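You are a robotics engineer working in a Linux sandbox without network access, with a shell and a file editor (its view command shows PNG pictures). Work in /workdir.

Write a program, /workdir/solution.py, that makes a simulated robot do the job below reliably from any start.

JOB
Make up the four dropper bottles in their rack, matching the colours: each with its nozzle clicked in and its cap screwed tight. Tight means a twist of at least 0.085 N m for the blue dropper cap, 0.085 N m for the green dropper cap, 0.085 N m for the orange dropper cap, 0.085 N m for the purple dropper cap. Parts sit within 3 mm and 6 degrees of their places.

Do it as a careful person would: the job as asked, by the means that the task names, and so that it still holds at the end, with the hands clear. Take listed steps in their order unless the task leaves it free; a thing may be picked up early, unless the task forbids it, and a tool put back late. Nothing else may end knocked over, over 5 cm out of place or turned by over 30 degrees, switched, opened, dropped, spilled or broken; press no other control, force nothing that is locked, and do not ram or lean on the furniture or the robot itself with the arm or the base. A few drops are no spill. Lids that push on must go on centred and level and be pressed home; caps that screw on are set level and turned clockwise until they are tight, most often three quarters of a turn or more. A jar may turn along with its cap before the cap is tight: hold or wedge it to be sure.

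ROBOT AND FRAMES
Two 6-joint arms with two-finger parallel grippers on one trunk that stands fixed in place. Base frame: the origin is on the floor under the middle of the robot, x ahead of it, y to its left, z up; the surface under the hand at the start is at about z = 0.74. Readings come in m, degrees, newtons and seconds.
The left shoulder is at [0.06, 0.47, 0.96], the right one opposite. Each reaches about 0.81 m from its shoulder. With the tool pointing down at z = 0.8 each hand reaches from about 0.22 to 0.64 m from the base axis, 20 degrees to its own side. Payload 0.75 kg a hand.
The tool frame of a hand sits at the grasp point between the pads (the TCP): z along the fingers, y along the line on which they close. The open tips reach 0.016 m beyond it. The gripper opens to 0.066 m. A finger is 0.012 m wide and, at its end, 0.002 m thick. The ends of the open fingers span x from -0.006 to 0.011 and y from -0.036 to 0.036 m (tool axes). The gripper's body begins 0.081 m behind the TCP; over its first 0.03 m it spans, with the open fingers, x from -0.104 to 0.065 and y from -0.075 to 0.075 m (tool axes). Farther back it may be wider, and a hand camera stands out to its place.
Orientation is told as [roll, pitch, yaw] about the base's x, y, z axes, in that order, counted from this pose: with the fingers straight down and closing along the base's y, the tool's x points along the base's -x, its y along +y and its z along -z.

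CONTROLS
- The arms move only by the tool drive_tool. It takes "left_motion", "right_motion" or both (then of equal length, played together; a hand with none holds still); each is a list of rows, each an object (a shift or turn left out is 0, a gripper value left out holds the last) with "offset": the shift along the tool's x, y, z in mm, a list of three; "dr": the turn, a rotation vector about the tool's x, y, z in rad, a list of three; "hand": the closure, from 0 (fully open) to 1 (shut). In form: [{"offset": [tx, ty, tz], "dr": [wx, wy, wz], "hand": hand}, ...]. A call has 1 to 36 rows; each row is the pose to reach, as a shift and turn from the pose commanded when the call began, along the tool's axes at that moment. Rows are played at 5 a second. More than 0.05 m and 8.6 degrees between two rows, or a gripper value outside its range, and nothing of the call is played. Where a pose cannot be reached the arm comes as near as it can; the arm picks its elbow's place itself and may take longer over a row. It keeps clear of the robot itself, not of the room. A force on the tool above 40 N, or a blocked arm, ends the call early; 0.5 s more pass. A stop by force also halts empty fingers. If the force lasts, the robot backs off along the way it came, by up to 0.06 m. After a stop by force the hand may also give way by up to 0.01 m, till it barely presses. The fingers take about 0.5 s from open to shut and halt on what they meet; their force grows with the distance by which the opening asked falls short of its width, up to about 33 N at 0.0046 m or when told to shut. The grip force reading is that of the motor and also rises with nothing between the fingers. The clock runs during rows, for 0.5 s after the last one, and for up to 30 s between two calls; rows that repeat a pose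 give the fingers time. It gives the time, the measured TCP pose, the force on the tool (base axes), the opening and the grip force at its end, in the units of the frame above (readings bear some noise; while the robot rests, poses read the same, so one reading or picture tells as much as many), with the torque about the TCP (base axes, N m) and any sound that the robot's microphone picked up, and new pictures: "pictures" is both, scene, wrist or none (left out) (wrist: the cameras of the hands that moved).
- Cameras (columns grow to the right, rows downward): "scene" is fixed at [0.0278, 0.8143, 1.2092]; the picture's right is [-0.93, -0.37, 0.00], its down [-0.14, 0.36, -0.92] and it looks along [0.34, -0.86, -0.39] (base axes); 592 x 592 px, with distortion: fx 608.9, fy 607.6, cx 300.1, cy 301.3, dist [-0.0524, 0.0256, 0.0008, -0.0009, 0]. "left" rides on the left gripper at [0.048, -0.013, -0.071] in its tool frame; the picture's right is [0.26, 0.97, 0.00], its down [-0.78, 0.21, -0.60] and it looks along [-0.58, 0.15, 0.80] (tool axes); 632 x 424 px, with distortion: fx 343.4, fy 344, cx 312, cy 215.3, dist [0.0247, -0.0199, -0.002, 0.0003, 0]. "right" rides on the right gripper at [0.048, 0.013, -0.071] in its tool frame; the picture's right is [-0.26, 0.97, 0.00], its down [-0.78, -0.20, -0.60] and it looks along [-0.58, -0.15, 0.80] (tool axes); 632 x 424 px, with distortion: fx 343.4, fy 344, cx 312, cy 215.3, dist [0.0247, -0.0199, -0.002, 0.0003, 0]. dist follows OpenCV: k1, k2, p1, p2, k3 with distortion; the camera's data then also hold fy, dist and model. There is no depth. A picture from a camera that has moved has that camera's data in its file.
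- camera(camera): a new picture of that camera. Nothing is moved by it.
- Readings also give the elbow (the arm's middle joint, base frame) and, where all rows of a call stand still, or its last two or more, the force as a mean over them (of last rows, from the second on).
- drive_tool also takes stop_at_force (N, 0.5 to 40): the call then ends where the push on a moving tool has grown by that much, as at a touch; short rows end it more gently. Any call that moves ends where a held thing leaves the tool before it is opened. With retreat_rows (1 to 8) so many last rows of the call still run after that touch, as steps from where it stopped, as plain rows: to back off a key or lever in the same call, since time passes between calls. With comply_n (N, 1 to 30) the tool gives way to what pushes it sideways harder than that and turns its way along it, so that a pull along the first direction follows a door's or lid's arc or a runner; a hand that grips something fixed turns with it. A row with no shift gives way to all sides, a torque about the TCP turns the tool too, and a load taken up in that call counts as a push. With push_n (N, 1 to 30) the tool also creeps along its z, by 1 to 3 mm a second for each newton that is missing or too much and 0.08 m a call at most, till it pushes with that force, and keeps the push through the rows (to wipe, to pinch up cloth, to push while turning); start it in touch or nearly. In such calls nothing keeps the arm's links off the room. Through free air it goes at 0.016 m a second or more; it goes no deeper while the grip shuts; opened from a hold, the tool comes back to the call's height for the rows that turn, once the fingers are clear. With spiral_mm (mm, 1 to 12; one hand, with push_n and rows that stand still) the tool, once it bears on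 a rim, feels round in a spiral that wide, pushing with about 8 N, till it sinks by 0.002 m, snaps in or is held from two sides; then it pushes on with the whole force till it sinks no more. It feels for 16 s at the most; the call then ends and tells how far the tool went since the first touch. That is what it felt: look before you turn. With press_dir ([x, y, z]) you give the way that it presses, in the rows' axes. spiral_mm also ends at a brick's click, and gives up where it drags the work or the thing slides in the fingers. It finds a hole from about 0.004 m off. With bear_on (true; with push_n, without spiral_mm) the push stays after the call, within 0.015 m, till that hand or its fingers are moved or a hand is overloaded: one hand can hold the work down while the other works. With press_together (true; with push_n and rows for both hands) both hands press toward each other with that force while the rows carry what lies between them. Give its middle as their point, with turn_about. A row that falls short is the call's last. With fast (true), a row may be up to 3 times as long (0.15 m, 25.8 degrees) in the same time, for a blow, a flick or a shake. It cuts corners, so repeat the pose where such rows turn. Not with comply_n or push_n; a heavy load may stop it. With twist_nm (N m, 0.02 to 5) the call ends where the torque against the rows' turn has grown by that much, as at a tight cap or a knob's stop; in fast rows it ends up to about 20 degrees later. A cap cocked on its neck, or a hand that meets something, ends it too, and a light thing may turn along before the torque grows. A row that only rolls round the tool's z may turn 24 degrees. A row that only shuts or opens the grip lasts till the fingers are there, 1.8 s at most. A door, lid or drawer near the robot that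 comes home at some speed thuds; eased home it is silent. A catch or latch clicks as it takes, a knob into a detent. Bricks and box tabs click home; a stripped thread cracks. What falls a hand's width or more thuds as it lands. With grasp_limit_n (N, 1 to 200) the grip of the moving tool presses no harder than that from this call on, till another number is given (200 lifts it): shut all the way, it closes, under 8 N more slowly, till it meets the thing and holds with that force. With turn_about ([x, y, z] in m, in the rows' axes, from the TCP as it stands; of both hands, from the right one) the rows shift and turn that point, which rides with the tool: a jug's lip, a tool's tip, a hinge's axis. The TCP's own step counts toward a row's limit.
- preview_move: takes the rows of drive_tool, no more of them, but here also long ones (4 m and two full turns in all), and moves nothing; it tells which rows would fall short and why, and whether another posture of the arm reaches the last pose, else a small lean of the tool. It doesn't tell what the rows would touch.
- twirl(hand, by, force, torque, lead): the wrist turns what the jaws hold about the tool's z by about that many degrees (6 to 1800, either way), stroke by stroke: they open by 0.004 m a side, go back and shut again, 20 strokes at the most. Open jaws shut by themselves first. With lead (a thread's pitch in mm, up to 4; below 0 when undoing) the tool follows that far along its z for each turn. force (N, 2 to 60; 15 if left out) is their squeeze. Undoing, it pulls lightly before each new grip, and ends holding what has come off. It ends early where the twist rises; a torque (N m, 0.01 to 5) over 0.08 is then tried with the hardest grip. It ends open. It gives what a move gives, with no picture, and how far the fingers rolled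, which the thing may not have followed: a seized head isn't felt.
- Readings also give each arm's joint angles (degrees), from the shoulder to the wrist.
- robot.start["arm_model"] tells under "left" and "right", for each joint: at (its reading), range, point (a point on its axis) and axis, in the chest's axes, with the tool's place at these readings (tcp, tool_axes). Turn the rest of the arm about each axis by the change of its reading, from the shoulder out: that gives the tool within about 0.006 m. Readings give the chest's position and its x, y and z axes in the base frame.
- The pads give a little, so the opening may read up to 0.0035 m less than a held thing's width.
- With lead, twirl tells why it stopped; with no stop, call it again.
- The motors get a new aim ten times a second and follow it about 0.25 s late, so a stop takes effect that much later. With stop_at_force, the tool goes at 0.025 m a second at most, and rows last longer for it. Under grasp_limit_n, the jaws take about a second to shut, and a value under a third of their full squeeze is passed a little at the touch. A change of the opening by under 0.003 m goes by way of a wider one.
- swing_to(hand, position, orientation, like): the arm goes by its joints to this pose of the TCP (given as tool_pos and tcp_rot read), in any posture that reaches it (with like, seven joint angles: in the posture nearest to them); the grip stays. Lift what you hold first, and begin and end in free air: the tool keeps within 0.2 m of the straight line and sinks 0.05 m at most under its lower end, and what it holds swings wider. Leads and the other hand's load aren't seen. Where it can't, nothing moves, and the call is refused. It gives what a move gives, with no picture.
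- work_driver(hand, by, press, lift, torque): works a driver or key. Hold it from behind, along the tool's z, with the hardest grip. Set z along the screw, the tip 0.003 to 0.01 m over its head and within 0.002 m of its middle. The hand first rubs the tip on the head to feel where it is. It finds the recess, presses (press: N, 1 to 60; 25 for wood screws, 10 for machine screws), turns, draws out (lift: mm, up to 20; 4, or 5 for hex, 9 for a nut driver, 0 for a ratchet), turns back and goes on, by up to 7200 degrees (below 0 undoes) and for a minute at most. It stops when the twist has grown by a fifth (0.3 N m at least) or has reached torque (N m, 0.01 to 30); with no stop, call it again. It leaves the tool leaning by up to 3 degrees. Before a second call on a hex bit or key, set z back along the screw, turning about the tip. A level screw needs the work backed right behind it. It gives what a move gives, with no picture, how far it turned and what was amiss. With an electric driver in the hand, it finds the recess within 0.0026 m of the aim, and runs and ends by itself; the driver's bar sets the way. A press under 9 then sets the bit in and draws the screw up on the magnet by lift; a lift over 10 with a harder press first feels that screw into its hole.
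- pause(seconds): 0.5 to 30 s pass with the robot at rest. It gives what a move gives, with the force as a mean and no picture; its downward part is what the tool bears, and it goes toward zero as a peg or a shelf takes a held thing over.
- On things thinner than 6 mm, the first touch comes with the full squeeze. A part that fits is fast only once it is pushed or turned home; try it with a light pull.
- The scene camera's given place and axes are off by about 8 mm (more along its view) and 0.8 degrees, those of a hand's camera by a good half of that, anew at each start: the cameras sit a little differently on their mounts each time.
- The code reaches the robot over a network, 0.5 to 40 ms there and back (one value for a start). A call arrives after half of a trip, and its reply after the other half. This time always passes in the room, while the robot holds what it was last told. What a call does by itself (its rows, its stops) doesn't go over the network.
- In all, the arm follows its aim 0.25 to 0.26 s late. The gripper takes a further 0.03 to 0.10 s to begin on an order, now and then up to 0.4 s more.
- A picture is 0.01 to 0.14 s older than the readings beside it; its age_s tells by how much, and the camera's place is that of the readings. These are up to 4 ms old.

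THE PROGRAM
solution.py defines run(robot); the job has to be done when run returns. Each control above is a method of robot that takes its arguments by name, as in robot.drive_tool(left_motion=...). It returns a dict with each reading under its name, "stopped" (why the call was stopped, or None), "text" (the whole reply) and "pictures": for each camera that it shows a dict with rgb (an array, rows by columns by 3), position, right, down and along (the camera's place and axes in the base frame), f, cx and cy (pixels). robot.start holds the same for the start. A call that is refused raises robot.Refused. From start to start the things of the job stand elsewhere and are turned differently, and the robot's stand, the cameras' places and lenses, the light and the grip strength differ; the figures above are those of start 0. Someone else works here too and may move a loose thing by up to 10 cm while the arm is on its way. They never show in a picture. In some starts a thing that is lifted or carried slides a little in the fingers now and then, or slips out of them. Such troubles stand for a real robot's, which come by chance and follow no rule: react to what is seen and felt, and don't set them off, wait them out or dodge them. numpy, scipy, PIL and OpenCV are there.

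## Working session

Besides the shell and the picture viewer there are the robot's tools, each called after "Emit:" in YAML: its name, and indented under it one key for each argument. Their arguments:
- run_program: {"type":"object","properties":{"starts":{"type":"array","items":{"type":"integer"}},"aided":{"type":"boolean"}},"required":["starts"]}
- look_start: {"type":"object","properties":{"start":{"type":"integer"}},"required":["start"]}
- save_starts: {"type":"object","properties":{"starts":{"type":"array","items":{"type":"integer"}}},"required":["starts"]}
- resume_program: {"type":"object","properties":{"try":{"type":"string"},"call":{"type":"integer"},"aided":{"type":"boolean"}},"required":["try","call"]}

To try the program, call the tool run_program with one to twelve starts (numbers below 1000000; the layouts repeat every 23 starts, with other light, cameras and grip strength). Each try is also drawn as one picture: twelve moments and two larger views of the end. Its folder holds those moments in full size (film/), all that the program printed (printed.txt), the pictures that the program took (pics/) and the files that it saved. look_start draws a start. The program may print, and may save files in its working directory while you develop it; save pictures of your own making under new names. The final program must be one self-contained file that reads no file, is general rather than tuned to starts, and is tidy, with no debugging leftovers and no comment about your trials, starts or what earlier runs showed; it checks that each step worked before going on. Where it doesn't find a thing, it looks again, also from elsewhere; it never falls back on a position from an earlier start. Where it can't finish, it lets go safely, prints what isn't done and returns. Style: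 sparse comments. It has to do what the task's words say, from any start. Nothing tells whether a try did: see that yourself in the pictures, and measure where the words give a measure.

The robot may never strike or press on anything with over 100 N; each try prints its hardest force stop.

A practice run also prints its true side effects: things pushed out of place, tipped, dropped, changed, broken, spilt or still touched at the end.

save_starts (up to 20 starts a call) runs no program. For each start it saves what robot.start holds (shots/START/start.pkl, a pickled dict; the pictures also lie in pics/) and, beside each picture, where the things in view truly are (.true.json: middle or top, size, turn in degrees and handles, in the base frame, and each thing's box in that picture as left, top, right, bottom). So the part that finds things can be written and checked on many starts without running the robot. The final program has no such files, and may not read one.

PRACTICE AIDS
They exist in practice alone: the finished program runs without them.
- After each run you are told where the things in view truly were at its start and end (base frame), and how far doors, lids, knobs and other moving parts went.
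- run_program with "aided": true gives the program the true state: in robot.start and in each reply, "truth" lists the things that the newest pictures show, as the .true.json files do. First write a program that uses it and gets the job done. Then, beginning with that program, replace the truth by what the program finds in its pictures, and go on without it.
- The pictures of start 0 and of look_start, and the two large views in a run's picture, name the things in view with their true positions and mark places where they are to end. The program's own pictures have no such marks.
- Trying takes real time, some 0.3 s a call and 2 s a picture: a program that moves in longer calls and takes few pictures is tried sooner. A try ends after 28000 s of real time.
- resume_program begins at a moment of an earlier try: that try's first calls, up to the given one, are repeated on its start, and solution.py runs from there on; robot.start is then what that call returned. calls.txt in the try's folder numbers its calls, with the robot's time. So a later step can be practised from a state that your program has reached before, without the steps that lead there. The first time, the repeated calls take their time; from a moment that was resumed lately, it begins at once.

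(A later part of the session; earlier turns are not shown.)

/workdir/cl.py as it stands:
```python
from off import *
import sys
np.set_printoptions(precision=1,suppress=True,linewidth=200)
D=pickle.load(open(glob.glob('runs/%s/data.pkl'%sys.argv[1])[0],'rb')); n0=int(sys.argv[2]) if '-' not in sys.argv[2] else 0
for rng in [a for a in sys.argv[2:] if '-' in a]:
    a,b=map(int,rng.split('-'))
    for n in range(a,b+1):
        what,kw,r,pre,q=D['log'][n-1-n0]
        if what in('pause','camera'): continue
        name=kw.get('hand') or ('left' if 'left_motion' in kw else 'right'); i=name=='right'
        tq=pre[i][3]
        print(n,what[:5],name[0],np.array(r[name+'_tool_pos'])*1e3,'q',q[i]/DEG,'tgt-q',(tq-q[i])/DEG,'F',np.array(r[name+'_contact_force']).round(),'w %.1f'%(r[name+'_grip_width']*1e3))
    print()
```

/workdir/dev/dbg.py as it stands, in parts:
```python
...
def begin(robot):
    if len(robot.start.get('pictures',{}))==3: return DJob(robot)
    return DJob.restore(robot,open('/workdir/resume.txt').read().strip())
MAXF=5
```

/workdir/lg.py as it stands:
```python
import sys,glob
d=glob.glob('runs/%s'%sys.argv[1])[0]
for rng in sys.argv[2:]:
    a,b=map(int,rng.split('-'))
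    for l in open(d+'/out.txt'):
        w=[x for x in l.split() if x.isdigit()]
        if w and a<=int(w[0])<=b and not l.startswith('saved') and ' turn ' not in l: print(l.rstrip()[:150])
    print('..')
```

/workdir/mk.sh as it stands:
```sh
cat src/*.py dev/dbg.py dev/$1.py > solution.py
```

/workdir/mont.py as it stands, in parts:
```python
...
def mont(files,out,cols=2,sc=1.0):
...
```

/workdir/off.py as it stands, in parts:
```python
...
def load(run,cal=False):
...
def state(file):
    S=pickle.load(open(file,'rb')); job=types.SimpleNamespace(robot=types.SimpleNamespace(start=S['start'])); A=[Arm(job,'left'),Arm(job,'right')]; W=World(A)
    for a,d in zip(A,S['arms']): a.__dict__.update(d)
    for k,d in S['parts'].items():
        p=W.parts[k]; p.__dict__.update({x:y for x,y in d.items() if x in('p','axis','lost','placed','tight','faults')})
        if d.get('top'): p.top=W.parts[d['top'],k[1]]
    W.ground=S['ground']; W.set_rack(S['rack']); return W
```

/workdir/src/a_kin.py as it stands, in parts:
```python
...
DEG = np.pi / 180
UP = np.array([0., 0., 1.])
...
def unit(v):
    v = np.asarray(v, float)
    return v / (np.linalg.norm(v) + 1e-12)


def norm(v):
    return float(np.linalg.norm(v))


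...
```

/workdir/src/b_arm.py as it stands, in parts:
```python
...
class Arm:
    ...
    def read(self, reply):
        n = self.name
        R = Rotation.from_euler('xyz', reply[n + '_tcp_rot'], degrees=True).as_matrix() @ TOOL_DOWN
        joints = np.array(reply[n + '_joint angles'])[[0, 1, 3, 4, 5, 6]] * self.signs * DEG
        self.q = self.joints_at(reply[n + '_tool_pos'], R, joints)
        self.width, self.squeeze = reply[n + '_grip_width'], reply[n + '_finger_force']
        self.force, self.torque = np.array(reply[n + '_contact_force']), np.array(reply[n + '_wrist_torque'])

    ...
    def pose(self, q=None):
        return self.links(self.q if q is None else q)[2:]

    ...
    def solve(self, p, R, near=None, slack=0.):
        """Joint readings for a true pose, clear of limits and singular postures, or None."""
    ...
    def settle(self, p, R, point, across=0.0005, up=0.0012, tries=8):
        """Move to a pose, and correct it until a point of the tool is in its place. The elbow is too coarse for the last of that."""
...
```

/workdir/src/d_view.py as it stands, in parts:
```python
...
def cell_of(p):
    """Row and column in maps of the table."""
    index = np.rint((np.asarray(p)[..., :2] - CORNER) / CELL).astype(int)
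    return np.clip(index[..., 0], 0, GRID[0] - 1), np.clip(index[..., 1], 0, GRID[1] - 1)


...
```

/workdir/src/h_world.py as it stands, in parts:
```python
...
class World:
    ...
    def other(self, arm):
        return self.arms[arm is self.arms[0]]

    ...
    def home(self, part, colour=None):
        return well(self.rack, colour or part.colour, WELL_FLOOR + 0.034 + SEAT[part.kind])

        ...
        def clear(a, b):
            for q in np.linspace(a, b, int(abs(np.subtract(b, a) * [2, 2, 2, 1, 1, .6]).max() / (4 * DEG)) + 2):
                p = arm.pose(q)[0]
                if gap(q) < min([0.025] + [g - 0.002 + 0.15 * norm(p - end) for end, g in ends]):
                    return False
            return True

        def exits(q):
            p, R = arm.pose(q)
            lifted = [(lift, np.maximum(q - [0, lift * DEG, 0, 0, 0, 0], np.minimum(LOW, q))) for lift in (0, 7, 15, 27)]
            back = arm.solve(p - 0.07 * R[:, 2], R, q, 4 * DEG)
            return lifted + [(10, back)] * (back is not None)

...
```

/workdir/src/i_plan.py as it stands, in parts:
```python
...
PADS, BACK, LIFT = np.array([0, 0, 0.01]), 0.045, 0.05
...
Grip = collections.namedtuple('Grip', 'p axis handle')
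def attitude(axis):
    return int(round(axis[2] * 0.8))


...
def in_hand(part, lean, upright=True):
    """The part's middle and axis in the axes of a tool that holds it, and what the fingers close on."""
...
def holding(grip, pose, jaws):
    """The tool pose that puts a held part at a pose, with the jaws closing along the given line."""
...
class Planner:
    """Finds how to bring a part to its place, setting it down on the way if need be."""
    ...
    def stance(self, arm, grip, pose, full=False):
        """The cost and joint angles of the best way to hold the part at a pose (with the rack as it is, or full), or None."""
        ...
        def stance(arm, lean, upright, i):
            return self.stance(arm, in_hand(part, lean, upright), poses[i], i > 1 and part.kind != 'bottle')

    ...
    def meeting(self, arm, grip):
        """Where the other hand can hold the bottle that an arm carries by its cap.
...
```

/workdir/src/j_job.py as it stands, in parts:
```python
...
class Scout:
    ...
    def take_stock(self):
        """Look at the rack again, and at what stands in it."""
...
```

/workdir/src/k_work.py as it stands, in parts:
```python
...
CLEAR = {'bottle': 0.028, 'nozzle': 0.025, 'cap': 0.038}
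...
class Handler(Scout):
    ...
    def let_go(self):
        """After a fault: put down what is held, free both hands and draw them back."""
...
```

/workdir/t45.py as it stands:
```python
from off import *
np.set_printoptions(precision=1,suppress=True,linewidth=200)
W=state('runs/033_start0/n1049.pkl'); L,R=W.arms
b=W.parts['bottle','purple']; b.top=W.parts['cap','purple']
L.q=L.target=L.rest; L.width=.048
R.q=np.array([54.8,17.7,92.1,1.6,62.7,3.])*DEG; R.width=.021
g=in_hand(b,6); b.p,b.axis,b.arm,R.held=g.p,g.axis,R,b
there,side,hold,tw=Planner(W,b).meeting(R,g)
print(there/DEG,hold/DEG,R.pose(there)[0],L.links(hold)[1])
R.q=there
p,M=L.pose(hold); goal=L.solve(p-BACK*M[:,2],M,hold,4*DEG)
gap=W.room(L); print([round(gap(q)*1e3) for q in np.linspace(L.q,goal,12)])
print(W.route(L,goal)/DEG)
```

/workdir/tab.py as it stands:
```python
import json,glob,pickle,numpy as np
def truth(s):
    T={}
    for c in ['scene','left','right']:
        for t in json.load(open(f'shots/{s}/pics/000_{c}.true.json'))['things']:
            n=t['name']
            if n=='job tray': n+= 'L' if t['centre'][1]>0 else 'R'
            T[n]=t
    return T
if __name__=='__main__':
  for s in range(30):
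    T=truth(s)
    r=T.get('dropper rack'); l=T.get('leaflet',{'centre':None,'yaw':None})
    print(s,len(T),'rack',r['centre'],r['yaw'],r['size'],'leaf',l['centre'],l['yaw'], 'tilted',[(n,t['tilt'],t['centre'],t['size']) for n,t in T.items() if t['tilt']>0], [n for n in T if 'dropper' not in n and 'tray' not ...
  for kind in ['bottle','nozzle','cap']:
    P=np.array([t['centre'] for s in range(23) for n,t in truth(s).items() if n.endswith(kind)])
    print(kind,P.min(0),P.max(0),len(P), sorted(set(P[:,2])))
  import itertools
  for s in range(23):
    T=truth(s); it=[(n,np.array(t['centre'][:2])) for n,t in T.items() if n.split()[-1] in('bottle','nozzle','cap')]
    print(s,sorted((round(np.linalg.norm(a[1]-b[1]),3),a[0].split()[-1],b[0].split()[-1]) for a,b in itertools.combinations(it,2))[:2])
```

```bash
cd /workdir && cat > ed.py <<'E'
def sub(f,a,b):
    f='/workdir/'+(f if '/' in f else 'src/'+f+'.py'); s=open(f).read(); assert s.count(a)==1,(f,a,s.count(a)); open(f,'w').write(s.replace(a,b))
E
python - <<'E'
from ed import sub
sub('h_world','''        def clear(a, b):
            for q in np.linspace(a, b, int(abs(np.subtract(b, a) * [2, 2, 2, 1, 1, .6]).max() / (4 * DEG)) + 2):
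                p = arm.pose(q)[0]
                if gap(q) < min([0.025] + [g - 0.002 + 0.15 * norm(p - end) for end, g in ends]):
                    return False
            return True
''','''        def clear(a, b, wide):
            for q in np.linspace(a, b, int(abs(np.subtract(b, a) * [2, 2, 2, 1, 1, .6]).max() / (4 * DEG)) + 2):
                p = arm.pose(q)[0]
                if gap(q) < min([wide] + [g - 0.002 + 6 * wide * norm(p - end) for end, g in ends]):
                    return False
            return True
''')
sub('h_world','''            back = arm.solve(p - 0.07 * R[:, 2], R, q, 4 * DEG)
            return lifted + [(10, back)] * (back is not None)

        for (i, a), (j, b) in sorted(itertools.product(exits(arm.q), exits(goal)), key=lambda pair: pair[0][0] + pair[1][0]):
''','''            drawn = [(140 * back, arm.solve(p - back * R[:, 2], R, q, 4 * DEG)) for back in (0.05, 0.1)]
            return lifted + [way for way in drawn if way[1] is not None]

        ways = sorted(itertools.product(exits(arm.q), exits(goal)), key=lambda pair: pair[0][0] + pair[1][0])
        for wide, ((i, a), (j, b)) in itertools.product((0.025, 0.01), ways):
''')
sub('h_world',"all(clear(*leg) for leg","all(clear(*leg, wide) for leg")
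sub('i_plan',"for back in (0, BACK)]","for back in (0, BACK, 2 * BACK)]")
sub('i_plan',"min(abs(q[4]) for q in theirs) < 20 * DEG","min(abs(q[4]) for q in theirs[:2]) < 20 * DEG")
sub('i_plan',"(0.32, 0.38, 0.44)","(0.34, 0.38, 0.42, 0.46)")
sub('k_work','''            for up, back, aside in itertools.product((0, 0.01, 0.025, 0.04), (0, 0.012, 0.025, 0.04, 0.055), (0, -0.02, 0.02)):
                at = p + (CLEAR[part.kind] + up) * UP - back * np.cross(UP, R[:, 1]) + aside * R[:, 1]
                q, local = arm.solve(at, R, stance[1], 2 * DEG), (mark - at) @ R
                if q is not None and gap(q) > 0.006:
''','''            for up, ahead, aside in itertools.product((0, .01, .025, .04), (0, .012, .025, .04, .055, -.025), (0, -.02, .02, -.04, .04)):
                offset = aside * R[:, 1] - ahead * np.cross(UP, R[:, 1])
                at = p + (CLEAR[part.kind] + up) * UP + offset
                way, local = [arm.solve(at - share * offset, R, stance[1], 2 * DEG) for share in (0, 0.5)], (mark - at) @ R
                if all(q is not None for q in way) and gap(way[0]) > 0.006 and gap(way[1]) > 0.002:
''')
sub('k_work',"views.append((seen.mean() - 4 * norm(at - p), q))","views.append((seen.mean() - 4 * norm(at - p), way[0]))")
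sub('k_work','''        p, R = holding(grip, pose, jaws)
        arm.settle(p - 0.014''','''        p, R = holding(grip, pose, jaws)
        if attitude(pose[1]) == 0:
            p = p + 0.005 * self.world.off_rim(pose[0], R[:, 1] * (arm.width / 2 + 0.006))
        arm.settle(p - 0.014''')
sub('h_world','''    def free_spots(self''','''    def off_rim(self, p, reach):
        """The direction away from a rim or ledge that lies within this reach to one side of a place; else zero."""
        ahead, behind = [self.heights[cell_of(np.linspace(p, p + way * reach, 10))].max() for way in (1, -1)]
        return np.sign(behind - ahead) * unit(reach)

    def free_spots(self''')
sub('b_arm','''            if k == tries or not coarse and not high and norm(miss[:2]) < across:
''','''            if k == tries or self.force[2] > 15 or not coarse and not high and norm(miss[:2]) < across:
''')
sub('k_work','''            self.let_go()
            self.take_stock()
''','''            self.let_go()
            with contextlib.suppress(Fault):
                self.take_stock()
''')
E
python t45.py; (python t24.py 0 1 2 3 4 5 6 7 8 9 10 > v/a.txt & python t24.py 11 12 13 14 15 16 17 18 19 20 21 22 > v/b.txt; wait; cat v/a.txt v/b.txt); cat sm.py
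```

```text
[52.7 18.3 85.2  1.8 69.2  2.8] [-73.7  43.8  94.8 -33.  -53.9  21.7] [ 0.3 -0.1  1. ] [0.2 0.  0.9]
[114, 170, 203, 203, 185, 155, 115, 58, 34, 23, 13, 18]
[[-80.9  35.1 115.4 -36.6 -65.8  17. ]
 [-76.8  39.3 105.2 -34.1 -59.7  19.3]]
0 7s  l0 l6 l18 l24r6 l24 l12 r18 r18 r0l6 r24 r18 r24 | l0 l12 r18 r6
1 7s  l12 l0 l0 l18 r45 r35 r35 r35 r24l24 r12l6 r35 r35 | l18 l6 l0 l0
2 9s  l24 l24 l-35 l6r12 r0l35 r45 r24 r12 r6l24 r0l35 r24 r12 | l35 l35 l35 r12
3 19s  l6 l18 l24 l0r45 r6l12 r6l24 r0l35 r45 r6l18 ? l24 r18r45 | l12 l24 l24! r45!
4 7s  l0 l6 l18 l0r18 l35 l24 l35 r35 r6l6 l6 r24 r24 | l0 l6 l18 r18
5 4s  l24 l18 l18 l12 r45 r35 r12 r24 l35 r35 r18 r6 | l35 l24 l18 r6
6 13s  r35 r12 l0r0 r18 r6 r6 r0 r-115r-51r0 r6 r0 r0 r0 | r6 r0 r0 r0
7 5s  l0 l0 l18 l24 r35 r35 l24 l24 r35 l45 r24 r24 | l0 l0 l12 l24
8 16s  l0 l0 l12 l18 r18l12 r-90r59l12 l18 r24 r6l6 r24l6 r6l12 r35 | l0 l6 l12 r24
9 8s  l0 l0 l6 l0 l24 r24 l0 l24 r18 l0 r0l18 r0l6 | l0 l0 l0 l0
10 7s  l6 l18 l0r35 l0r35 r24 r24 l35 r35 r24 r24 r24 r35 | l6 l24 r35 r35
11 10s  l0 l0 l6 l18 l12 r-115r59r45 l6 r18 l0 l6 r24 r18 | l0 l0 l6 r18
12 8s  l0 l6 l0 l0 l12 l18 l35 l0 r0l0 r35l0 l0 r6l0 | l0 l0 l0 l0
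13 9s  l6 l0 l0 l6 l0 r24l0 l0 l6 r12l6 r12l0 l18 l24 | l0 l0 l0 l6
14 11s  l0 l0 l0 l6 r35 r18l6 r0l6 r18l6 r35 l0 r24l0 l18 | l0 l0 l0 l12
15 7s  l35 l24 l6 l0 r18 l45 r18 r12 r18 r24 r24 r12 | r18 r18 l12 l0
16 13s  l0 l12 l18 l35 r35 r35 r45 r45 l24 r35 l24 r0l35 | l0 l12 l24 l35
17 18s  move blue nozzle:l35 move green cap:r35 l0 l12 l18 l0r24 l6 l12 r35 r24 r135l59l6 l12 r0l18 r24 | l12 l12 l24 r24
18 7s  l0 l6 l6 l12 r24l0 l18 r35 l18 r0l6 l0 r-35 r18 | l0 l0 l6 r24
19 8s  l18 l18 l12 l6 r0 r18 r35 r0l6 r0 r12 r24 r0l6 | r0 r18 l12 l6
20 16s  l0r35 r24 l35 l24 r35 r-115r59r18 r18 r0 r-135r62r45 l45 l35 r0 | r45 r24 r12 r6
21 13s  l24 l18 r24 l24r6 r90r59l12 r24 r12 r6 r6l12 r24 r12 r6 | l12 l24 r12 r6
22 8s  l6 l6 l18 l6r0 r35 r24 r12 r0 r0l18 r18 r12 l24r0 | l0 l12 r12 r0
import sys,glob,re,pickle,numpy as np
for d in sorted(glob.glob('runs/%s*'%sys.argv[1])):
    print('==',d); pecks=0; low=[]; tw=[]; dz=''
    for l in open(d+'/out.txt'):
        l=l.rstrip(); w=l.split()
        if not w or w[0]=='saved' or 'snap' in l: continue
        if w[0]=='--' and 'survey' not in l:
            print('%s %s.%s p%d%s%s |'%(w[1],w[2][0],w[3][0],pecks,''.join(' %s'%x for x in low),' tw%s %s'%(tw[-3:],dz) if tw else ''),end=' '); pecks=0; low=[]; tw=[]
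        elif len(w)>1 and w[1]=='felt': pecks+=1
        elif len(w)>1 and w[1]=='twist': tw.append(float(w[-1])); dz='dz'+w[w.index('dz')+1]+'/%d'%len(tw)
        elif len(w)>1 and w[1] in('hover','held','home','join','stock'):
            m=re.search(r'\] (\d\.\d\d)',l)
            if m and float(m.group(1))<(.5 if w[1]=='held' else .6): low.append('%s%s'%(w[1],m.group(1)[1:]))
        elif len(w)>1 and w[1] in('turn','gripped','rack','press'): pass
        else: print('\n',l[:260])
    print()
```

```bash
cd /workdir && python - <<'E'
from ed import sub
sub('./sm.py',"if not w or w[0]=='saved' or 'snap' in l: continue","if not w or w[0]=='saved' or 'snap' in l or l.startswith('  ') and '!' not in l[:6]: continue")
sub('./sm.py',"else: print('\\n',l[:260])","else: print('\\n',l[:170].replace('a move was refused: it found no way there; nothing moved',''),end=' ')")
sub('dev/dbg.py',"MAXF=5","MAXF=7")
E
sh mk.sh g3
```

```text
(no output)
```

Emit:
run_program:
  starts: [3,6,8,20]
  aided: true

```text
start 3: the program ran to its end; ended at 2064 s after 1886 calls; force stops 0; side effects: none; picture: runs/036_start3/film.png
truly, at the start (base frame, m): dropper rack middle [0.567, 0.084, 0.751], turned -62.0 degrees; blue dropper bottle middle [0.449, 0.201, 0.774], turned 176.0 degrees; green dropper bottle middle [0.356, 0.044, 0.774], turned 169.0 degrees; orange dropper bottle middle [0.652, 0.407, 0.774], turned 121.0 degrees; purple dropper bottle middle [0.429, 0.435, 0.778], turned 151.0 degrees; blue dropper nozzle middle [0.522, -0.331, 0.752], turned -97.0 degrees; blue dropper cap middle [0.394, -0.174, 0.758], turned 158.0 degrees; green dropper nozzle middle [0.461, -0.374, 0.752], turned 129.0 degrees; orange dropper nozzle middle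 [0.457, -0.241, 0.756], turned -101.0 degrees; orange dropper cap middle [0.43, 0.086, 0.758], turned -24.0 degrees; purple dropper nozzle middle [0.654, -0.208, 0.752], turned 138.0 degrees; purple dropper cap middle [0.606, -0.18, 0.762], turned -94.0 degrees; job tray middle [0.525, -0.223, 0.748], turned -90.0 degrees; job tray middle [0.488, 0.385, 0.746], turned -99.0 degrees
truly, at the end (base frame, m): dropper rack middle [0.567, 0.084, 0.751], turned -62.0 degrees; blue dropper bottle middle [0.528, 0.161, 0.78], turned 27.0 degrees; green dropper bottle middle [0.555, 0.11, 0.78], turned 82.0 degrees; orange dropper bottle middle [0.582, 0.059, 0.78], turned 165.0 degrees; purple dropper bottle middle [0.544, -0.018, 0.774], turned 135.0 degrees; blue dropper cap middle [0.528, 0.161, 0.82], turned -19.0 degrees; green dropper cap middle [0.555, 0.11, 0.82], turned 119.0 degrees; orange dropper cap middle [0.582, 0.059, 0.82], turned -3.0 degrees; purple dropper cap middle [0.544, -0.018, 0.816], turned 174.0 degrees; job tray middle [0.488, 0.385, 0.746], turned -99.0 degrees; leaflet middle [0.773, 0.114, 0.873], turned -93.0 degrees
Trying again: no room to tighten the purple cap.
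Trying again: no room to tighten the purple cap.
Trying again: the orange bottle is not seen in the other hand.
Trying again: no room to put down the orange bottle.
Trying again: no room to tighten the purple cap.
Trying again: no room to tighten the purple cap.
Trying again: no room to tighten the purple cap.

start 6: the program ran to its end; ended at 1361 s after 1224 calls; force stops 0; side effects: none; picture: runs/036_start6/film.png
truly, at the start (base frame, m): dropper rack middle [0.431, -0.17, 0.751], turned -177.0 degrees; blue dropper bottle middle [0.478, 0.052, 0.774], turned -113.0 degrees; green dropper bottle middle [0.28, 0.058, 0.774], turned -150.0 degrees; orange dropper bottle middle [0.346, 0.356, 0.774], turned 35.0 degrees; purple dropper bottle middle [0.37, 0.059, 0.774], turned -179.0 degrees; blue dropper nozzle middle [0.557, -0.253, 0.752], turned -137.0 degrees; blue dropper cap middle [0.275, -0.333, 0.758], turned 17.0 degrees; green dropper nozzle middle [0.519, -0.346, 0.756], turned 132.0 degrees; green dropper cap middle [0.376, -0.042, 0.758], turned 127.0 degrees; orange dropper nozzle middle [0.508, -0.407, 0.756], turned 152.0 degrees; orange dropper cap middle [0.298, -0.103, 0.758], turned -84.0 degrees; purple dropper nozzle middle [0.573, -0.289, 0.746], turned 25.0 degrees; purple dropper cap middle [0.341, -0.508, 0.758], turned 111.0 degrees; job tray middle [0.454, 0.208, 0.746], turned -91.0 degrees; job tray middle [0.425, -0.323, 0.748], turned -90.0 degrees; leaflet middle [0.693, -0.018, 0.873], turned -91.0 degrees
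truly, at the end (base frame, m): dropper rack middle [0.433, -0.169, 0.751], turned -177.0 degrees; blue dropper bottle middle [0.521, -0.166, 0.78], turned 85.0 degrees; green dropper bottle middle [0.462, -0.169, 0.78], turned 141.0 degrees; orange dropper bottle middle [0.405, -0.172, 0.78], turned -98.0 degrees; purple dropper bottle middle [0.346, -0.176, 0.78], turned -30.0 degrees; blue dropper cap middle [0.521, -0.166, 0.82], turned 22.0 degrees; green dropper cap middle [0.462, -0.169, 0.82], turned -6.0 degrees; orange dropper cap middle [0.405, -0.172, 0.82], turned 82.0 degrees; purple dropper cap middle [0.346, -0.176, 0.82], turned 42.0 degrees; job tray middle [0.424, -0.323, 0.748], turned -90.0 degrees; leaflet middle [0.693, -0.018, 0.873], turned -91.0 degrees; job tray middle [0.454, 0.208, 0.746], turned -91.0 degrees
Trying again: the green bottle is not in its well.

start 8: the program ran to its end; ended at 1363 s after 1220 calls; force stops 0; side effects: none; picture: runs/036_start8/film.png
truly, at the start (base frame, m): dropper rack middle [0.47, 0.089, 0.751], turned -100.0 degrees; blue dropper bottle middle [0.493, 0.367, 0.778], turned -138.0 degrees; green dropper bottle middle [0.504, 0.489, 0.774], turned -53.0 degrees; orange dropper bottle middle [0.558, 0.191, 0.774], turned 79.0 degrees; purple dropper bottle middle [0.607, 0.394, 0.774], turned -79.0 degrees; blue dropper nozzle middle [0.611, -0.224, 0.752], turned 105.0 degrees; blue dropper cap middle [0.399, -0.229, 0.762], turned 177.0 degrees; green dropper nozzle middle [0.415, -0.307, 0.75], turned 123.0 degrees; green dropper cap middle [0.703, -0.381, 0.758], turned -68.0 degrees; orange dropper nozzle middle [0.334, -0.059, 0.752], turned -24.0 degrees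; orange dropper cap middle [0.567, -0.378, 0.758], turned -9.0 degrees; purple dropper nozzle middle [0.319, 0.035, 0.752], turned -135.0 degrees; purple dropper cap middle [0.331, 0.129, 0.758], turned -66.0 degrees; job tray middle [0.486, 0.339, 0.746], turned -90.0 degrees; job tray middle [0.475, -0.223, 0.748], turned -90.0 degrees
truly, at the end (base frame, m): dropper rack middle [0.47, 0.089, 0.751], turned -100.0 degrees; blue dropper bottle middle [0.488, 0.174, 0.78], turned 83.0 degrees; green dropper bottle middle [0.477, 0.117, 0.78], turned 161.0 degrees; orange dropper bottle middle [0.467, 0.06, 0.78], turned -22.0 degrees; purple dropper bottle middle [0.457, 0.003, 0.78], turned 170.0 degrees; blue dropper cap middle [0.488, 0.174, 0.82], turned 61.0 degrees; green dropper cap middle [0.477, 0.117, 0.82], turned 129.0 degrees; orange dropper cap middle [0.467, 0.06, 0.82], turned -88.0 degrees; purple dropper cap middle [0.457, 0.003, 0.82], turned 119.0 degrees; job tray middle [0.486, 0.339, 0.746], turned -90.0 degrees; leaflet middle [0.741, -0.009, 0.873], turned -92.0 degrees; job tray middle [0.479, -0.22, 0.748], turned -90.0 degrees

start 20: the program ran to its end; ended at 1871 s after 1677 calls; force stops 0; side effects: none; picture: runs/036_start20/film.png
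truly, at the start (base frame, m): dropper rack middle [0.494, -0.061, 0.751], turned 178.0 degrees; blue dropper bottle middle [0.525, 0.423, 0.778], turned 155.0 degrees; green dropper bottle middle [0.424, 0.06, 0.774], turned -149.0 degrees; orange dropper bottle middle [0.474, 0.173, 0.774], turned -76.0 degrees; purple dropper bottle middle [0.304, 0.183, 0.774], turned 150.0 degrees; blue dropper nozzle middle [0.389, 0.131, 0.752], turned 46.0 degrees; blue dropper cap middle [0.66, -0.163, 0.758], turned -13.0 degrees; green dropper nozzle middle [0.492, -0.151, 0.75], turned 76.0 degrees; green dropper cap middle [0.401, 0.227, 0.758], turned -129.0 degrees; orange dropper nozzle middle [0.314, 0.074, 0.752], turned 47.0 degrees; orange dropper cap middle [0.511, 0.075, 0.758], turned -174.0 degrees; purple dropper nozzle middle [0.323, -0.309, 0.752], turned 147.0 degrees; purple dropper cap middle [0.31, -0.165, 0.758], turned -174.0 degrees; job tray middle [0.492, -0.22, 0.748], turned -89.0 degrees
truly, at the end (base frame, m): dropper rack middle [0.494, -0.062, 0.751], turned 178.0 degrees; blue dropper bottle middle [0.582, -0.066, 0.78], turned -148.0 degrees; green dropper bottle middle [0.523, -0.064, 0.78], turned 103.0 degrees; orange dropper bottle middle [0.465, -0.063, 0.78], turned 98.0 degrees; purple dropper bottle middle [0.408, -0.061, 0.78], turned -57.0 degrees; blue dropper cap middle [0.582, -0.066, 0.82], turned 119.0 degrees; green dropper cap middle [0.523, -0.064, 0.82], turned 40.0 degrees; orange dropper cap middle [0.465, -0.063, 0.82], turned -100.0 degrees; purple dropper cap middle [0.408, -0.061, 0.82], turned 62.0 degrees; job tray middle [0.491, -0.216, 0.748], turned -89.0 degrees; job tray middle [0.465, 0.387, 0.746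], turned -81.0 degrees
Trying again: the right hand is held up.
Trying again: no room to tighten the blue cap.
```

```bash
cd /workdir && python sm.py 036
```

```text
== runs/036_start20

 -- 114 survey rms 0.20 lost [] err [] odd [('green nozzle', array([-0.9,  0.3, -0.2])), ('blue cap', array([ 0., -0., -1.]))] 143 b.b p0 | 
 168 FAULT the right hand is held up @ settle < touch_down < insert < seat_bottle < fetch 205 b.b p0 | 241 g.b p1 | 271 o.b p1 | 301 b.b p0 | 347 b.b p1 | 379 p.b p1 | 420 b.n p1 | 459 o.n p1 | 483 g.n p0 | 
    !! 497 swing_to Refusal('') 
    !! 497 swing_to Refusal('') 512 g.n p0 | 553 g.n p1 | 590 p.n p1 | 620 g.c p0 | 628 g.c p0 hover.00 | 700 g.c p1 | 880 o.c p6 | 913 b.c p0 | 
    !! 925 swing_to Refusal('') 
    !! 927 swing_to Refusal('') 939 b.c p0 | 1107 b.c p2 | 1163 p.c p1 | 
 1174 FAULT no room to tighten the blue cap @ meeting < tighten < seat_bottle < fetch < attempt 1213 b.b p0 | 1329 g.b p2 tw[0.14, 0.17, 0.2] dz40/15 | 1451 o.b p1 tw[0.17, 0.23, 0.2] dz40/23 | 1533 p.b p1 tw[0.17, 0.2, 0.2] dz41/7 | 1655 b.b p1 tw[0.14, 0.18, 0.21] dz40/27 | 
 UNDONE [] 
 calls 1673 pics 130 clock 0 real 3181 cpu 60 
== runs/036_start3

 -- 108 survey rms 0.22 lost [] err [] odd [] 152 p.b p2 | 179 o.b p1 | 207 g.b p1 | 240 b.b p1 | 268 b.n p0 | 275 b.n p0 hover.00 | 303 g.n p0 | 334 g.n p1 | 360 o.n p0 | 390 o.n p1 | 427 p.n p1 | 471 b.n p0 | 500 b.n p1 | 527 b.c p0 | 606 b.c p3 | 629 g.c p0 | 726 g.c p4 | 749 p.c p0 | 891 p.c p2 | 1073 o.c p6 | 
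 1086 FAULT no room to tighten the purple cap @ meeting < tighten < seat_bottle < fetch < attempt 1130 p.b p0 | 
 1141 FAULT no room to tighten the purple cap @ meeting < tighten < seat_bottle < fetch < attempt 1186 p.b p0 | 
 1223 FAULT the orange bottle is not seen in the other hand @ join_in < tighten < seat_bottle < fetch < attempt 1270 o.b p0 join.37 held.41 | 1274 o.b p0 hover.30 | 1300 o.b p0 | 
    !! 1315 swing_to Refusal('') 
    !! 1317 swing_to Refusal('') 1336 o.b p0 | 
 1438 FAULT no room to put down the orange bottle @ viewpoint < bring < approach < insert < seat_bottle 1475 o.b p0 tw[0.18, 0.19, 0.21] dz40/26 | 1576 g.b p1 tw[0.18, 0.2, 0.26] dz40/15 | 1679 b.b p1 tw[0.16, 0.24, 0.26] dz41/21 | 
 1695 FAULT no room to tighten the purple cap @ meeting < tighten < seat_bottle < fetch < attempt 1735 p.b p0 | 
 1750 FAULT no room to tighten the purple cap @ meeting < tighten < seat_bottle < fetch < attempt 1794 p.b p0 | 1826 o.b p1 | 
 1838 FAULT no room to tighten the purple cap @ meeting < tighten < seat_bottle < fetch < attempt 1884 p.b p0 | 
 Traceback (most recent call last): 
 <run_path>.Fault: dev stop 
 calls 1884 pics 165 clock 0 real 3402 cpu 72 
== runs/036_start6

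 -- 109 survey rms 0.19 lost [] err [] odd [('purple nozzle', array([ 0.9, -0.3, -0.2]))] 140 p.n p0 | 173 b.b p1 | 207 g.b p1 | 233 o.b p0 | 291 p.b p2 | 332 o.b p1 | 365 b.n p1 | 
 381 FAULT the green bottle is not in its well @ sight_bottle < approach < insert < seat_nozzle < fetch 422 g.n p0 | 458 g.n p1 | 489 o.n p1 | 513 p.n p0 | 545 p.n p0 | 577 p.n p1 held.49 | 637 b.c p1 | 698 g.c p2 | 754 o.c p1 | 809 p.c p1 | 911 b.b p1 tw[0.2, 0.2, 0.29] dz40/16 | 996 g.b p1 tw[0.2, 0.19, 0.27] dz40/6 | 1112 o.b p3 tw[0.16, 0.32, 0.32] dz40/12 | 1206 p.b p1 tw[0.22, 0.25, 0.24] dz41/8 | 
 UNDONE [] 
 calls 1224 pics 116 clock 0 real 2313 cpu 47 
== runs/036_start8

 -- 116 survey rms 0.29 lost [] err [] odd [('green nozzle', array([ 0.9, -0.2, -0.2]))] 150 p.b p1 | 181 o.b p1 | 212 g.b p1 | 241 b.b p1 | 272 b.n p0 | 306 b.n p1 | 330 g.n p0 | 
    !! 349 swing_to Refusal('') 
    !! 351 swing_to Refusal('') 364 g.n p0 | 400 o.n p1 | 431 p.n p1 | 462 g.n p1 | 489 b.c p0 | 543 b.c p1 | 575 g.c p0 held.47 | 606 o.c p0 | 674 o.c p1 | 742 p.c p1 | 798 g.c p1 | 901 p.b p1 tw[0.2, 0.27, 0.21] dz41/13 | 1004 o.b p1 tw[0.13, 0.2, 0.28] dz41/12 | 1092 g.b p1 tw[0.19, 0.21, 0.31] dz41/8 | 1201 b.b p1 tw[0.18, 0.23, 0.28] dz41/14 | 
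 UNDONE [] 
 calls 1218 pics 112 clock 0 real 2286 cpu 41 
```

```bash
cd /workdir && python lg.py 036_start20 143-170 700-880 939-1010 | grep -v twist | cut -c1-135; python cl.py 036_start20 160-168; python lg.py 036_start6 365-383; 
```

```text
-- 143 blue bottle clock 157 real 307
150 hover blue bottle [339.6   1.4 774.4] 0.85 err [-2.4 -2.6  0.4] t0 y102
155 gripped blue bottle  0.0  r loc [ 2.  -0.  13.7] lean 35/-0 w 28.4 F -0
160 held blue bottle [ 583.5 -117.   806.6] 0.73 err [-3.5 -3.  -0.4] t3 y51 r loc [ 4.3  0.8 14.4] lean 39/-0 w 28.4 F 3
160 rack [491.6 -65.4] 177.6 rms 0.19 [32, 0, 0, 0]
168 FAULT the right hand is held up @ settle < touch_down < insert < seat_bottle < fetch
..
700 home green bottle [520.7 -68.1 780.8] 0.70 err [-2.3 -3.1  0.8] t0 y108
-- 700 green cap clock 0 real 1295
706 hover orange cap [510.7  72.  757.6] 0.91 err [-0.3 -3.  -0.4] t0 y-174
716 gripped orange cap  0.0  l loc [-3.  -0.   5.5] lean 35/0 w 20.6 F -0
722 held orange cap [444.3 -71.8 867.1] 0.52 err [-2.7 -2.8  0.1] t1 y130 l loc [-1.9 -0.5  4.1] lean 34/-0 w 20.6 F 2
722 home orange bottle [462.5 -64.8 780.8] 0.82 err [-2.5 -1.8  0.8] t0 y-123
734 felt orange cap [464.8 -66.5 834.1] 12.3 err [-2.2 -3.5  0.1] t1 y130 rel [2. 2.] bt1 F 11
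742 felt orange cap [461.3 -64.8 834.2] 12.4 err [-1.7 -3.8  0.2] t1 y130 rel [-2.  2.] bt0 F 5
752 felt orange cap [462.9 -64.6 834. ] 12.2 err [-2.1 -3.6 -0. ] t1 y130 rel [0. 3.] bt0 F 8
758 felt orange cap [463.  -66.7 834. ] 12.2 err [-2.  -3.7  0. ] t1 y130 rel [-1.  2.] bt1 F 7
768 felt orange cap [461.7 -63.6 833.8] 12.0 err [-2.3 -3.6 -0.2] t1 y129 rel [-1.  2.] bt1 F 6
779 felt orange cap [462.6 -65.5 823.8] 2.0 err [-2.4 -3.5 -0.2] t1 y129 rel [0. 0.] bt1 F 8
880 home orange bottle [463.2 -64.  782. ] 0.73 err [-2.8 -1.   2. ] t0 y96
-- 880 orange cap clock 0 real 1645
..
-- 939 blue cap clock 1040 real 1735
947 hover blue cap [417.   85.3 757.6] 0.92 err [-1.  -1.7 -0.4] t0 y13
952 gripped blue cap  0.0  r loc [-1.6  0.   5.9] lean 35/0 w 21.3 F 0
957 held blue cap [579.6 -68.6 868.9] 0.74 err [-1.4 -2.6 -0.1] t1 y23 r loc [-2.4  0.7  5.1] lean 35/0 w 21.4 F 1
957 home blue bottle [579.4 -68.7 779.6] 0.92 err [-2.6 -2.7 -0.4] t0 y26
963 felt blue cap [578.5 -69.9 833.4] 12.9 err [-1.5 -2.9 -0.6] t0 y23 rel [-1. -1.] bt0 F 5
973 felt blue cap [579.2 -69.2 823.3] 2.7 err [-1.8 -2.2 -0.7] t0 y23 rel [0. 0.] bt0 F 6
..
161 drive r [573.2 -62.6 825.4] q [38.7 47.6 70.3 -2.1 22.1  0.2] tgt-q [ 0.   0.1 -0.1  0.1  0.1 -0. ] F [-10.  -9.   4.] w 28.4
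162 drive r [572.5 -63.3 814.7] q [38.7 48.6 70.6 -2.2 21.   0.3] tgt-q [ 0.  -0.  -0.3  0.2  0.3 -0.1] F [3. 2. 3.] w 28.4
163 drive r [573.  -62.4 816.5] q [38.7 48.4 70.7 -1.9 20.6  0.3] tgt-q [ 0.   0.1 -0.5 -0.1  0.7 -0.1] F [ 8.  8. -8.] w 28.4
164 drive r [571.9 -63.6 810.8] q [38.6 49.  70.5 -1.9 21.   0.2] tgt-q [ 0.  -0.5  0.2 -0.  -0.5  0.1] F [-2. -2.  5.] w 28.4
165 drive r [571.3 -64.  807.4] q [38.7 49.2 70.9 -2.1 20.3  0.3] tgt-q [-0.  -0.2 -0.2  0.2  0.2 -0.1] F [-4. -4.  4.] w 28.4
166 drive r [571.6 -63.7 807.9] q [38.6 49.2 70.8 -1.8 20.3 -0. ] tgt-q [ 0.   0.   0.1 -0.4  0.   0.4] F [ 7.  6. -2.] w 28.4
167 drive r [575.2 -60.6 809.7] q [38.7 49.6 70.1 -2.1 19.5  0.4] tgt-q [ 0.   0.7  0.1 -0.1  0.1  0.1] F [-12. -11.  10.] w 28.4
168 drive r [575.6 -60.1 809.6] q [38.7 49.7 69.9 -2.5 19.6  0.8] tgt-q [-0.   0.6  0.3  0.3 -0.  -0.3] F [-9. -9. 15.] w 28.4

365 home blue bottle [ 518.5 -164.3  780.3] 0.91 err [-1.5  2.7  0.3] t0 y-160
-- 365 blue nozzle clock 0 real 719
369 hover green nozzle [ 517.5 -343.2  755.3] 0.78 err [-1.5  2.8 -0.7] t0 y132
377 gripped green nozzle  0.0  r loc [ 2.   0.  14.2] lean 0/-0 w 10.0 F 1
381 held green nozzle [ 469.1 -157.9  845.2] 0.59 err [-0.9  3.1  0.2] t2 y79 r loc [ 0.6  0.7 13.4] lean -0/-1 w 10.0 F 2
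381 home green bottle [ 453.7 -168.5  789.3] 0.63 err [-8.3  0.5  9.3] t0 y164
381 FAULT the green bottle is not in its well @ sight_bottle < approach < insert < seat_nozzle < fetch
..
```

```bash
cd /workdir && python lg.py 036_start3 1186-1440 | grep -v 'twist\|stock' | cut -c1-135; python cl.py 036_start3 1205-1228
```

```text
-- 1186 purple bottle clock 0 real 2194
1191 hover orange bottle [578.   57.  782.4] 0.66 err [-4.  -2.   2.4] t0 y-120
1200 gripped orange bottle  0.0  l loc [14.7  0.  44.9] lean 24/0 w 20.9 F 1
1205 held orange bottle [379.7  99.8 878.2] 0.76 err [-4.3 -1.2  2.2] t1 y-131 l loc [14.8 -0.5 44. ] lean 26/0 w 20.9 F -2
1213 join orange bottle [373.2  86.9 869.6] 0.61 err [ -9.8 -15.1  -6.4] t1 y-131 l loc [ 12.9 -13.8  55. ] lean 24/9 w 20.9 F -2
1217 gripped orange bottle  0.0  r loc [-1.1  0.   4.5] lean 90/-0 w 27.5 F -0
1223 join orange bottle [362.   91.  886.2] 0.37 err [-22.  -11.    9.2] t1 y-132 r loc [-16.4  13.1  -0. ] lean 97/-10 w 27.2 F 0
1223 FAULT the orange bottle is not seen in the other hand @ join_in < tighten < seat_bottle < fetch < attempt
1229 held orange bottle [374.1  88.7 919.8] 0.41 err [ -9.9 -12.3  -6.2] t0 y-132 r loc [-3.   1.4  7.3] lean 88/2 w 27.2 F -9
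1235 held orange bottle [397.6 -20.3 777.7] 0.68 err [-6.4 -1.3  5.7] t82 y123 r loc [-8.3  1.1 13.6] lean 82/2 w 26.9 F 3
-- 1270 orange bottle clock 0 real 2315
1274 hover orange bottle [374.3   0.6 756.3] 0.30 err [-13.7  -1.4   0.3] t98 y57
-- 1274 orange bottle clock 0 real 2328
1277 hover orange bottle [385.2   1.  757.8] 0.78 err [-2.8 -1.   1.8] t98 y57
1286 gripped orange bottle  0.0  l loc [-0.   0.  10.2] lean -115/0 w 28.6 F 1
1291 held orange bottle [401.9 165.7 782.4] 0.71 err [-3.1 -2.3  1.4] t91 y-140 l loc [-0.2 -0.8  9.4] lean -116/1 w 28.6 F 4
-- 1300 orange bottle clock 1432 real 2368
1307 hover orange bottle [378.9 161.7 756. ] 0.82 err [-4.1 -1.3  1. ] t90 y-135
1314 gripped orange bottle  0.0  l loc [1.4 0.  9.9] lean -42/-0 w 28.9 F 1
   !! 1315 swing_to Refusal('a move was refused: it found no way there; nothing moved')
   !! 1317 swing_to Refusal('a move was refused: it found no way there; nothing moved')
1322 held orange bottle [504.8  15.6 801.4] 0.64 err [-3.2 -0.4  1.4] t1 y156 l loc [ 1.  -2.1  9.5] lean -41/0 w 28.8 F 4
-- 1336 orange bottle clock 1470 real 2423
1343 hover orange bottle [477.9  20.5 776.8] 0.76 err [-4.1 -1.5  2.8] t0 y156
1350 gripped orange bottle  0.0  l loc [13.1 -0.  42.7] lean 23/0 w 21.0 F -1
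1354 held orange bottle [379.  100.5 879.4] 0.78 err [-5.  -1.5  2.4] t1 y154 l loc [14.9 -0.8 42.9] lean 26/0 w 21.0 F -1
1362 join orange bottle [378.9  98.8 878.5] 0.85 err [-4.1 -3.2  0.5] t1 y154 l loc [13.8 -2.1 44.9] lean 24/-0 w 21.0 F -2
1366 gripped orange bottle  0.0  r loc [0.8 0.  4.4] lean 90/-0 w 28.8 F -0
1373 join orange bottle [380.2 100.  880.3] 0.87 err [-2.8 -3.   2.3] t0 y154 r loc [-0.9 -0.   6. ] lean 91/-1 w 28.8 F 0
1423 join orange bottle [380.6 100.3 881. ] 0.76 err [-2.4 -1.7 -0. ] t1 y154 r loc [1.2 0.1 6. ] lean 89/-1 w 28.8 F -1
1430 gripped orange bottle  0.0  l loc [14.7  0.  42.4] lean 23/0 w 20.8 F 0
1438 FAULT no room to put down the orange bottle @ viewpoint < bring < approach < insert < seat_bottle
..
1206 drive r [ 288.7 -531.4 1083.4] q [-15.  -24.9 110.    0.   92.   -0.1] tgt-q [ 0.  -0.1 -0.  -0.   0.   0.1] F [ 2. -0.  1.] w 48.0
1207 swing r [ 447.2 -443.5 1016.5] q [  4.   -8.8 111.7  -0.1  52.6   0.3] tgt-q [-0.1 -0.1  0.1  0.1 -0.4 -0.2] F [ 1. -0.  5.] w 48.0
1208 swing r [ 520.1 -275.8  958.5] q [ 22.9   7.3 113.7  -0.4  12.4   0.7] tgt-q [-0.1 -0.  -0.2  0.3 -0.  -0.2] F [0. 1. 5.] w 48.0
1209 swing r [475.5 -97.8 913.7] q [ 41.8  23.4 115.3  -0.3 -27.1   1.1] tgt-q [-0.  -0.   0.1  0.3 -0.3 -0.3] F [1. 1. 4.] w 48.0
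1210 swing r [331.2  14.8 881. ] q [ 60.8  39.5 117.1  -0.  -67.4   1.1] tgt-q [-0.1 -0.1 -0.  -0.1  0.2  0. ] F [2. 2. 5.] w 48.0
1211 swing r [356.1  58.5 880.9] q [ 60.8  43.6 105.    0.1 -59.    1. ] tgt-q [-0.   0.1 -0.  -0.2 -0.5  0.1] F [-5. -8.  6.] w 48.0
1214 drive r [364.1  73.3 874.6] q [ 60.7  42.  101.1  -0.4 -44.9   3.8] tgt-q [-0.   0.   0.   0.2 -0.  -0.1] F [-2. -1. -8.] w 48.0
1215 drive r [370.9  82.9 870.9] q [ 60.7  43.9  97.9   0.2 -43.5   3.5] tgt-q [-0.  -0.2  0.  -0.3  0.2  0.2] F [-5. -9.  4.] w 48.0
1216 drive r [371.9  84.7 871.3] q [ 60.7  44.   97.3   0.  -43.1   3.5] tgt-q [ 0.  -0.1  0.  -0.2  0.   0.2] F [-6. -9.  5.] w 48.0
1217 drive r [372.   85.  870.9] q [ 60.6  44.   97.2  -0.2 -42.7   3.6] tgt-q [ 0.   0.   0.1  0.2 -0.3 -0.1] F [-2. -1. -0.] w 27.5
1218 drive l [376.5  99.9 925.9] q [-50.6  14.2 101.4   4.4  39.2   2.2] tgt-q [ 0.  -0.   0.1  0.1 -0.1 -0.1] F [-1.  1. -3.] w 20.9
1219 drive l [376.4 100.2 925.9] q [-50.6  14.2 101.5   4.4  39.2   2.2] tgt-q [-0.   0.  -0.   0.1 -0.1 -0.2] F [-2.  4. -3.] w 37.9
1220 drive l [366.7 114.9 968.2] q [-50.6   8.  101.6   4.8  45.1   1.9] tgt-q [-0.   0.1  0.1 -0.4 -0.1  0.2] F [ 2. -2. -7.] w 37.9
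1221 swing l [383.3  98.9 968.9] q [-50.5  27.1  69.    3.9  82.7 -47.3] tgt-q [ 0.   0.2 -0.5 -0.   0.4 -0.2] F [-9. 12. -4.] w 37.9
1224 swing l [ 416.2  363.  1057. ] q [-17.8   1.   89.4   2.1  87.6 -23.8] tgt-q [ 0.1  0.1 -0.1 -0.1 -0.1  0.1] F [12. -4.  4.] w 37.9
1225 swing l [ 288.2  531.  1083.8] q [ 14.9 -25.  110.    0.1  92.1   0.1] tgt-q [ 0.1  0.  -0.  -0.1 -0.1 -0.1] F [7. 1. 5.] w 37.9
1226 drive r [372.2  84.7 871.1] q [ 60.6  43.9  97.3  -0.3 -42.6   3.8] tgt-q [ 0.1  0.  -0.   0.2  0.  -0.2] F [-1.  1. -0.] w 27.2
1227 drive r [371.8  83.6 919.6] q [ 60.6  36.8  98.6   0.1 -36.2   3.5] tgt-q [ 0.   0.1 -0.2 -0.1 -0.5  0.1] F [ 6. 11. -9.] w 27.2
```

```bash
cd /workdir && python - <<'E'
from off import *
from mont import mont
ims=[]
for run,ns in (('036_start3',(1213,1223,1229,1362)),('036_start6',(381,))):
    D=pickle.load(open('runs/%s/data.pkl'%run,'rb')); I=pickle.load(open('runs/%s/ims.pkl'%run,'rb'))
    for n in ns: ims.append(next(p for p in D['pics'] if p[0]==n)[2]['rgb'][...,::-1].copy())
mont(ims,'v/m.png',3,0.8)
E
```

```text
(no output)
```

View /workdir/v/m.png

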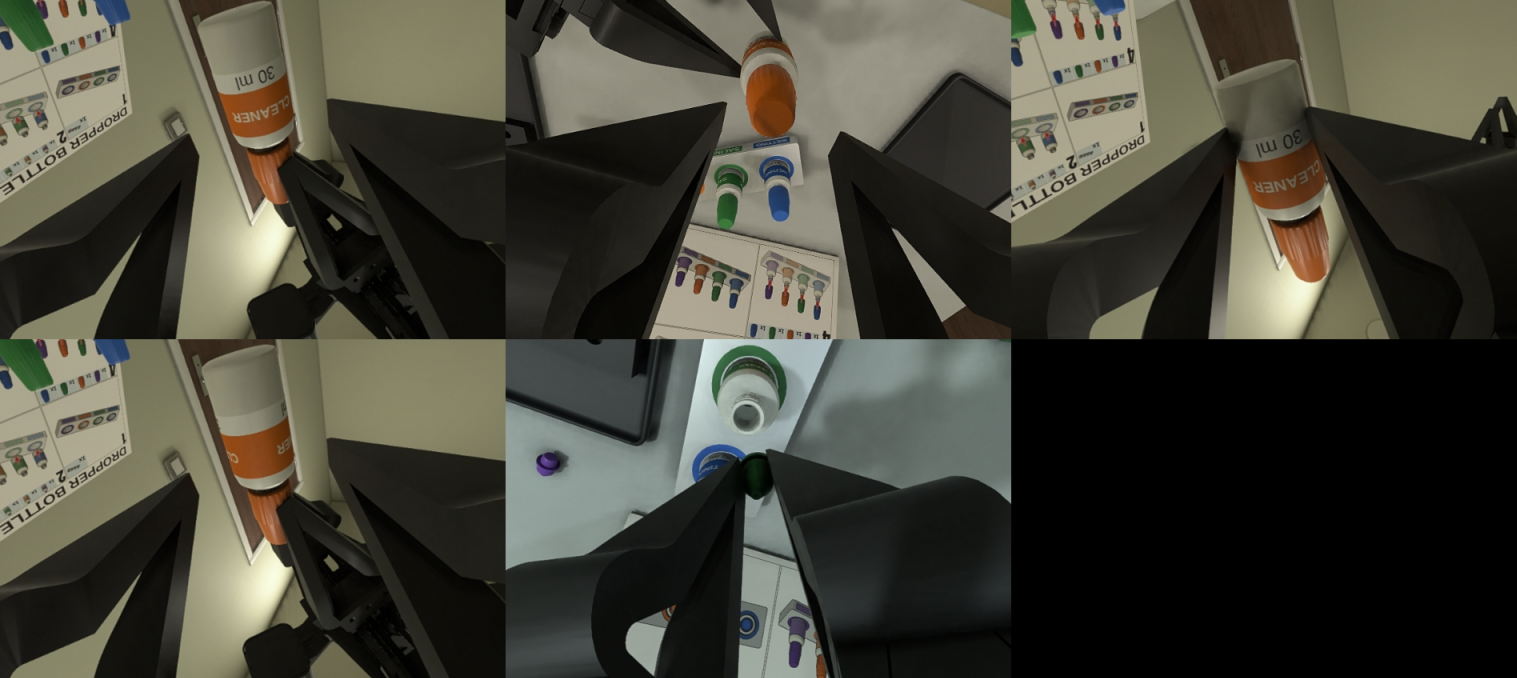

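```bash
cd /workdir && cat > t47.py <<'E'
from off import *
np.set_printoptions(precision=1,suppress=True,linewidth=200)
def setup(f,col,side,loc,lean):
    W=state(f); arm=W.arms[side]; o=W.other(arm); o.q=o.rest; arm.width=.021
    b=W.parts['bottle',col]; b.p,b.axis,b.arm,arm.held,b.placed=np.array(loc)/1e3,in_hand(b,lean).axis,arm,b,False
    return W,arm,b
W,arm,b=setup('runs/036_start3/n1336.pkl','orange',0,(14.7,0,42.4),23)
print(in_hand(b,24).p*1e3)
for lean in (21,22,23,24,25,26,30,35):
    b.axis=in_hand(b,lean).axis
    s=Planner(W,b).stance(arm,Grip(b.p,b.axis,'cap'),(W.home(b),UP)); print(lean,s and (round(s[0],1),s[1]/DEG))
W,arm,b=setup('runs/036_start3/n1073.pkl','purple',1,(14.7,0,42.4),45)
for lean in (35,40,42,44,45,46,48):
    try: m=Planner(W,b).meeting(arm,in_hand(b,lean)); print(lean,arm.pose(m[0])[0]*1e3,m[0]/DEG)
    except Fault as e: print(lean,e)
E
python t47.py; python lg.py 036_start3 1073-1087
```

```text
[14.4  0.  42.4]
21 None
22 None
23 None
24 (np.float64(5.4), array([-39.7,  57.7,  44.7,   4. ,  52.7,   2.5]))
25 (np.float64(4.7), array([-39.7,  56.5,  47.2,   4. ,  50.2,   2.5]))
26 (np.float64(4.5), array([-39.7,  55.4,  49.6,   4. ,  47.9,   2.5]))
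30 (np.float64(5.2), array([-36.9,  53. ,  55.8,  -8.9,  42. ,  27.6]))
35 (np.float64(7.8), array([-48.6,  60.2,  43.8,  36.9,  57.4, -64.5]))
35 [ 376.2 -104.3  923.7] [ 49.3  10.7 110.9  -0.6  22.6   1.7]
40 [ 375.8 -104.9  923.2] [ 49.3   9.6 115.1  -0.8  14.6   1.9]
42 [ 336.  -105.3  952.9] [ 53.1   1.9 119.9  -0.7  15.5   1.8]
44 [336.2 -45.8 952.7] [ 57.1   9.6 110.5  -0.6  15.2   1.6]
45 no room to tighten the purple cap
46 no room to tighten the purple cap
48 no room to tighten the purple cap
1073 home orange bottle [577.9  57.4 781.8] 0.70 err [-4.1 -1.6  1.8] t0 y-120
-- 1073 orange cap clock 0 real 2052
1079 hover purple bottle [605.1   4.  781.8] 0.77 err [-4.9 -3.   1.8] t0 y-18
1085 gripped purple bottle  0.0  r loc [24.9  0.  35.2] lean 45/0 w 20.9 F 1
1086 FAULT no room to tighten the purple cap @ meeting < tighten < seat_bottle < fetch < attempt
..
```

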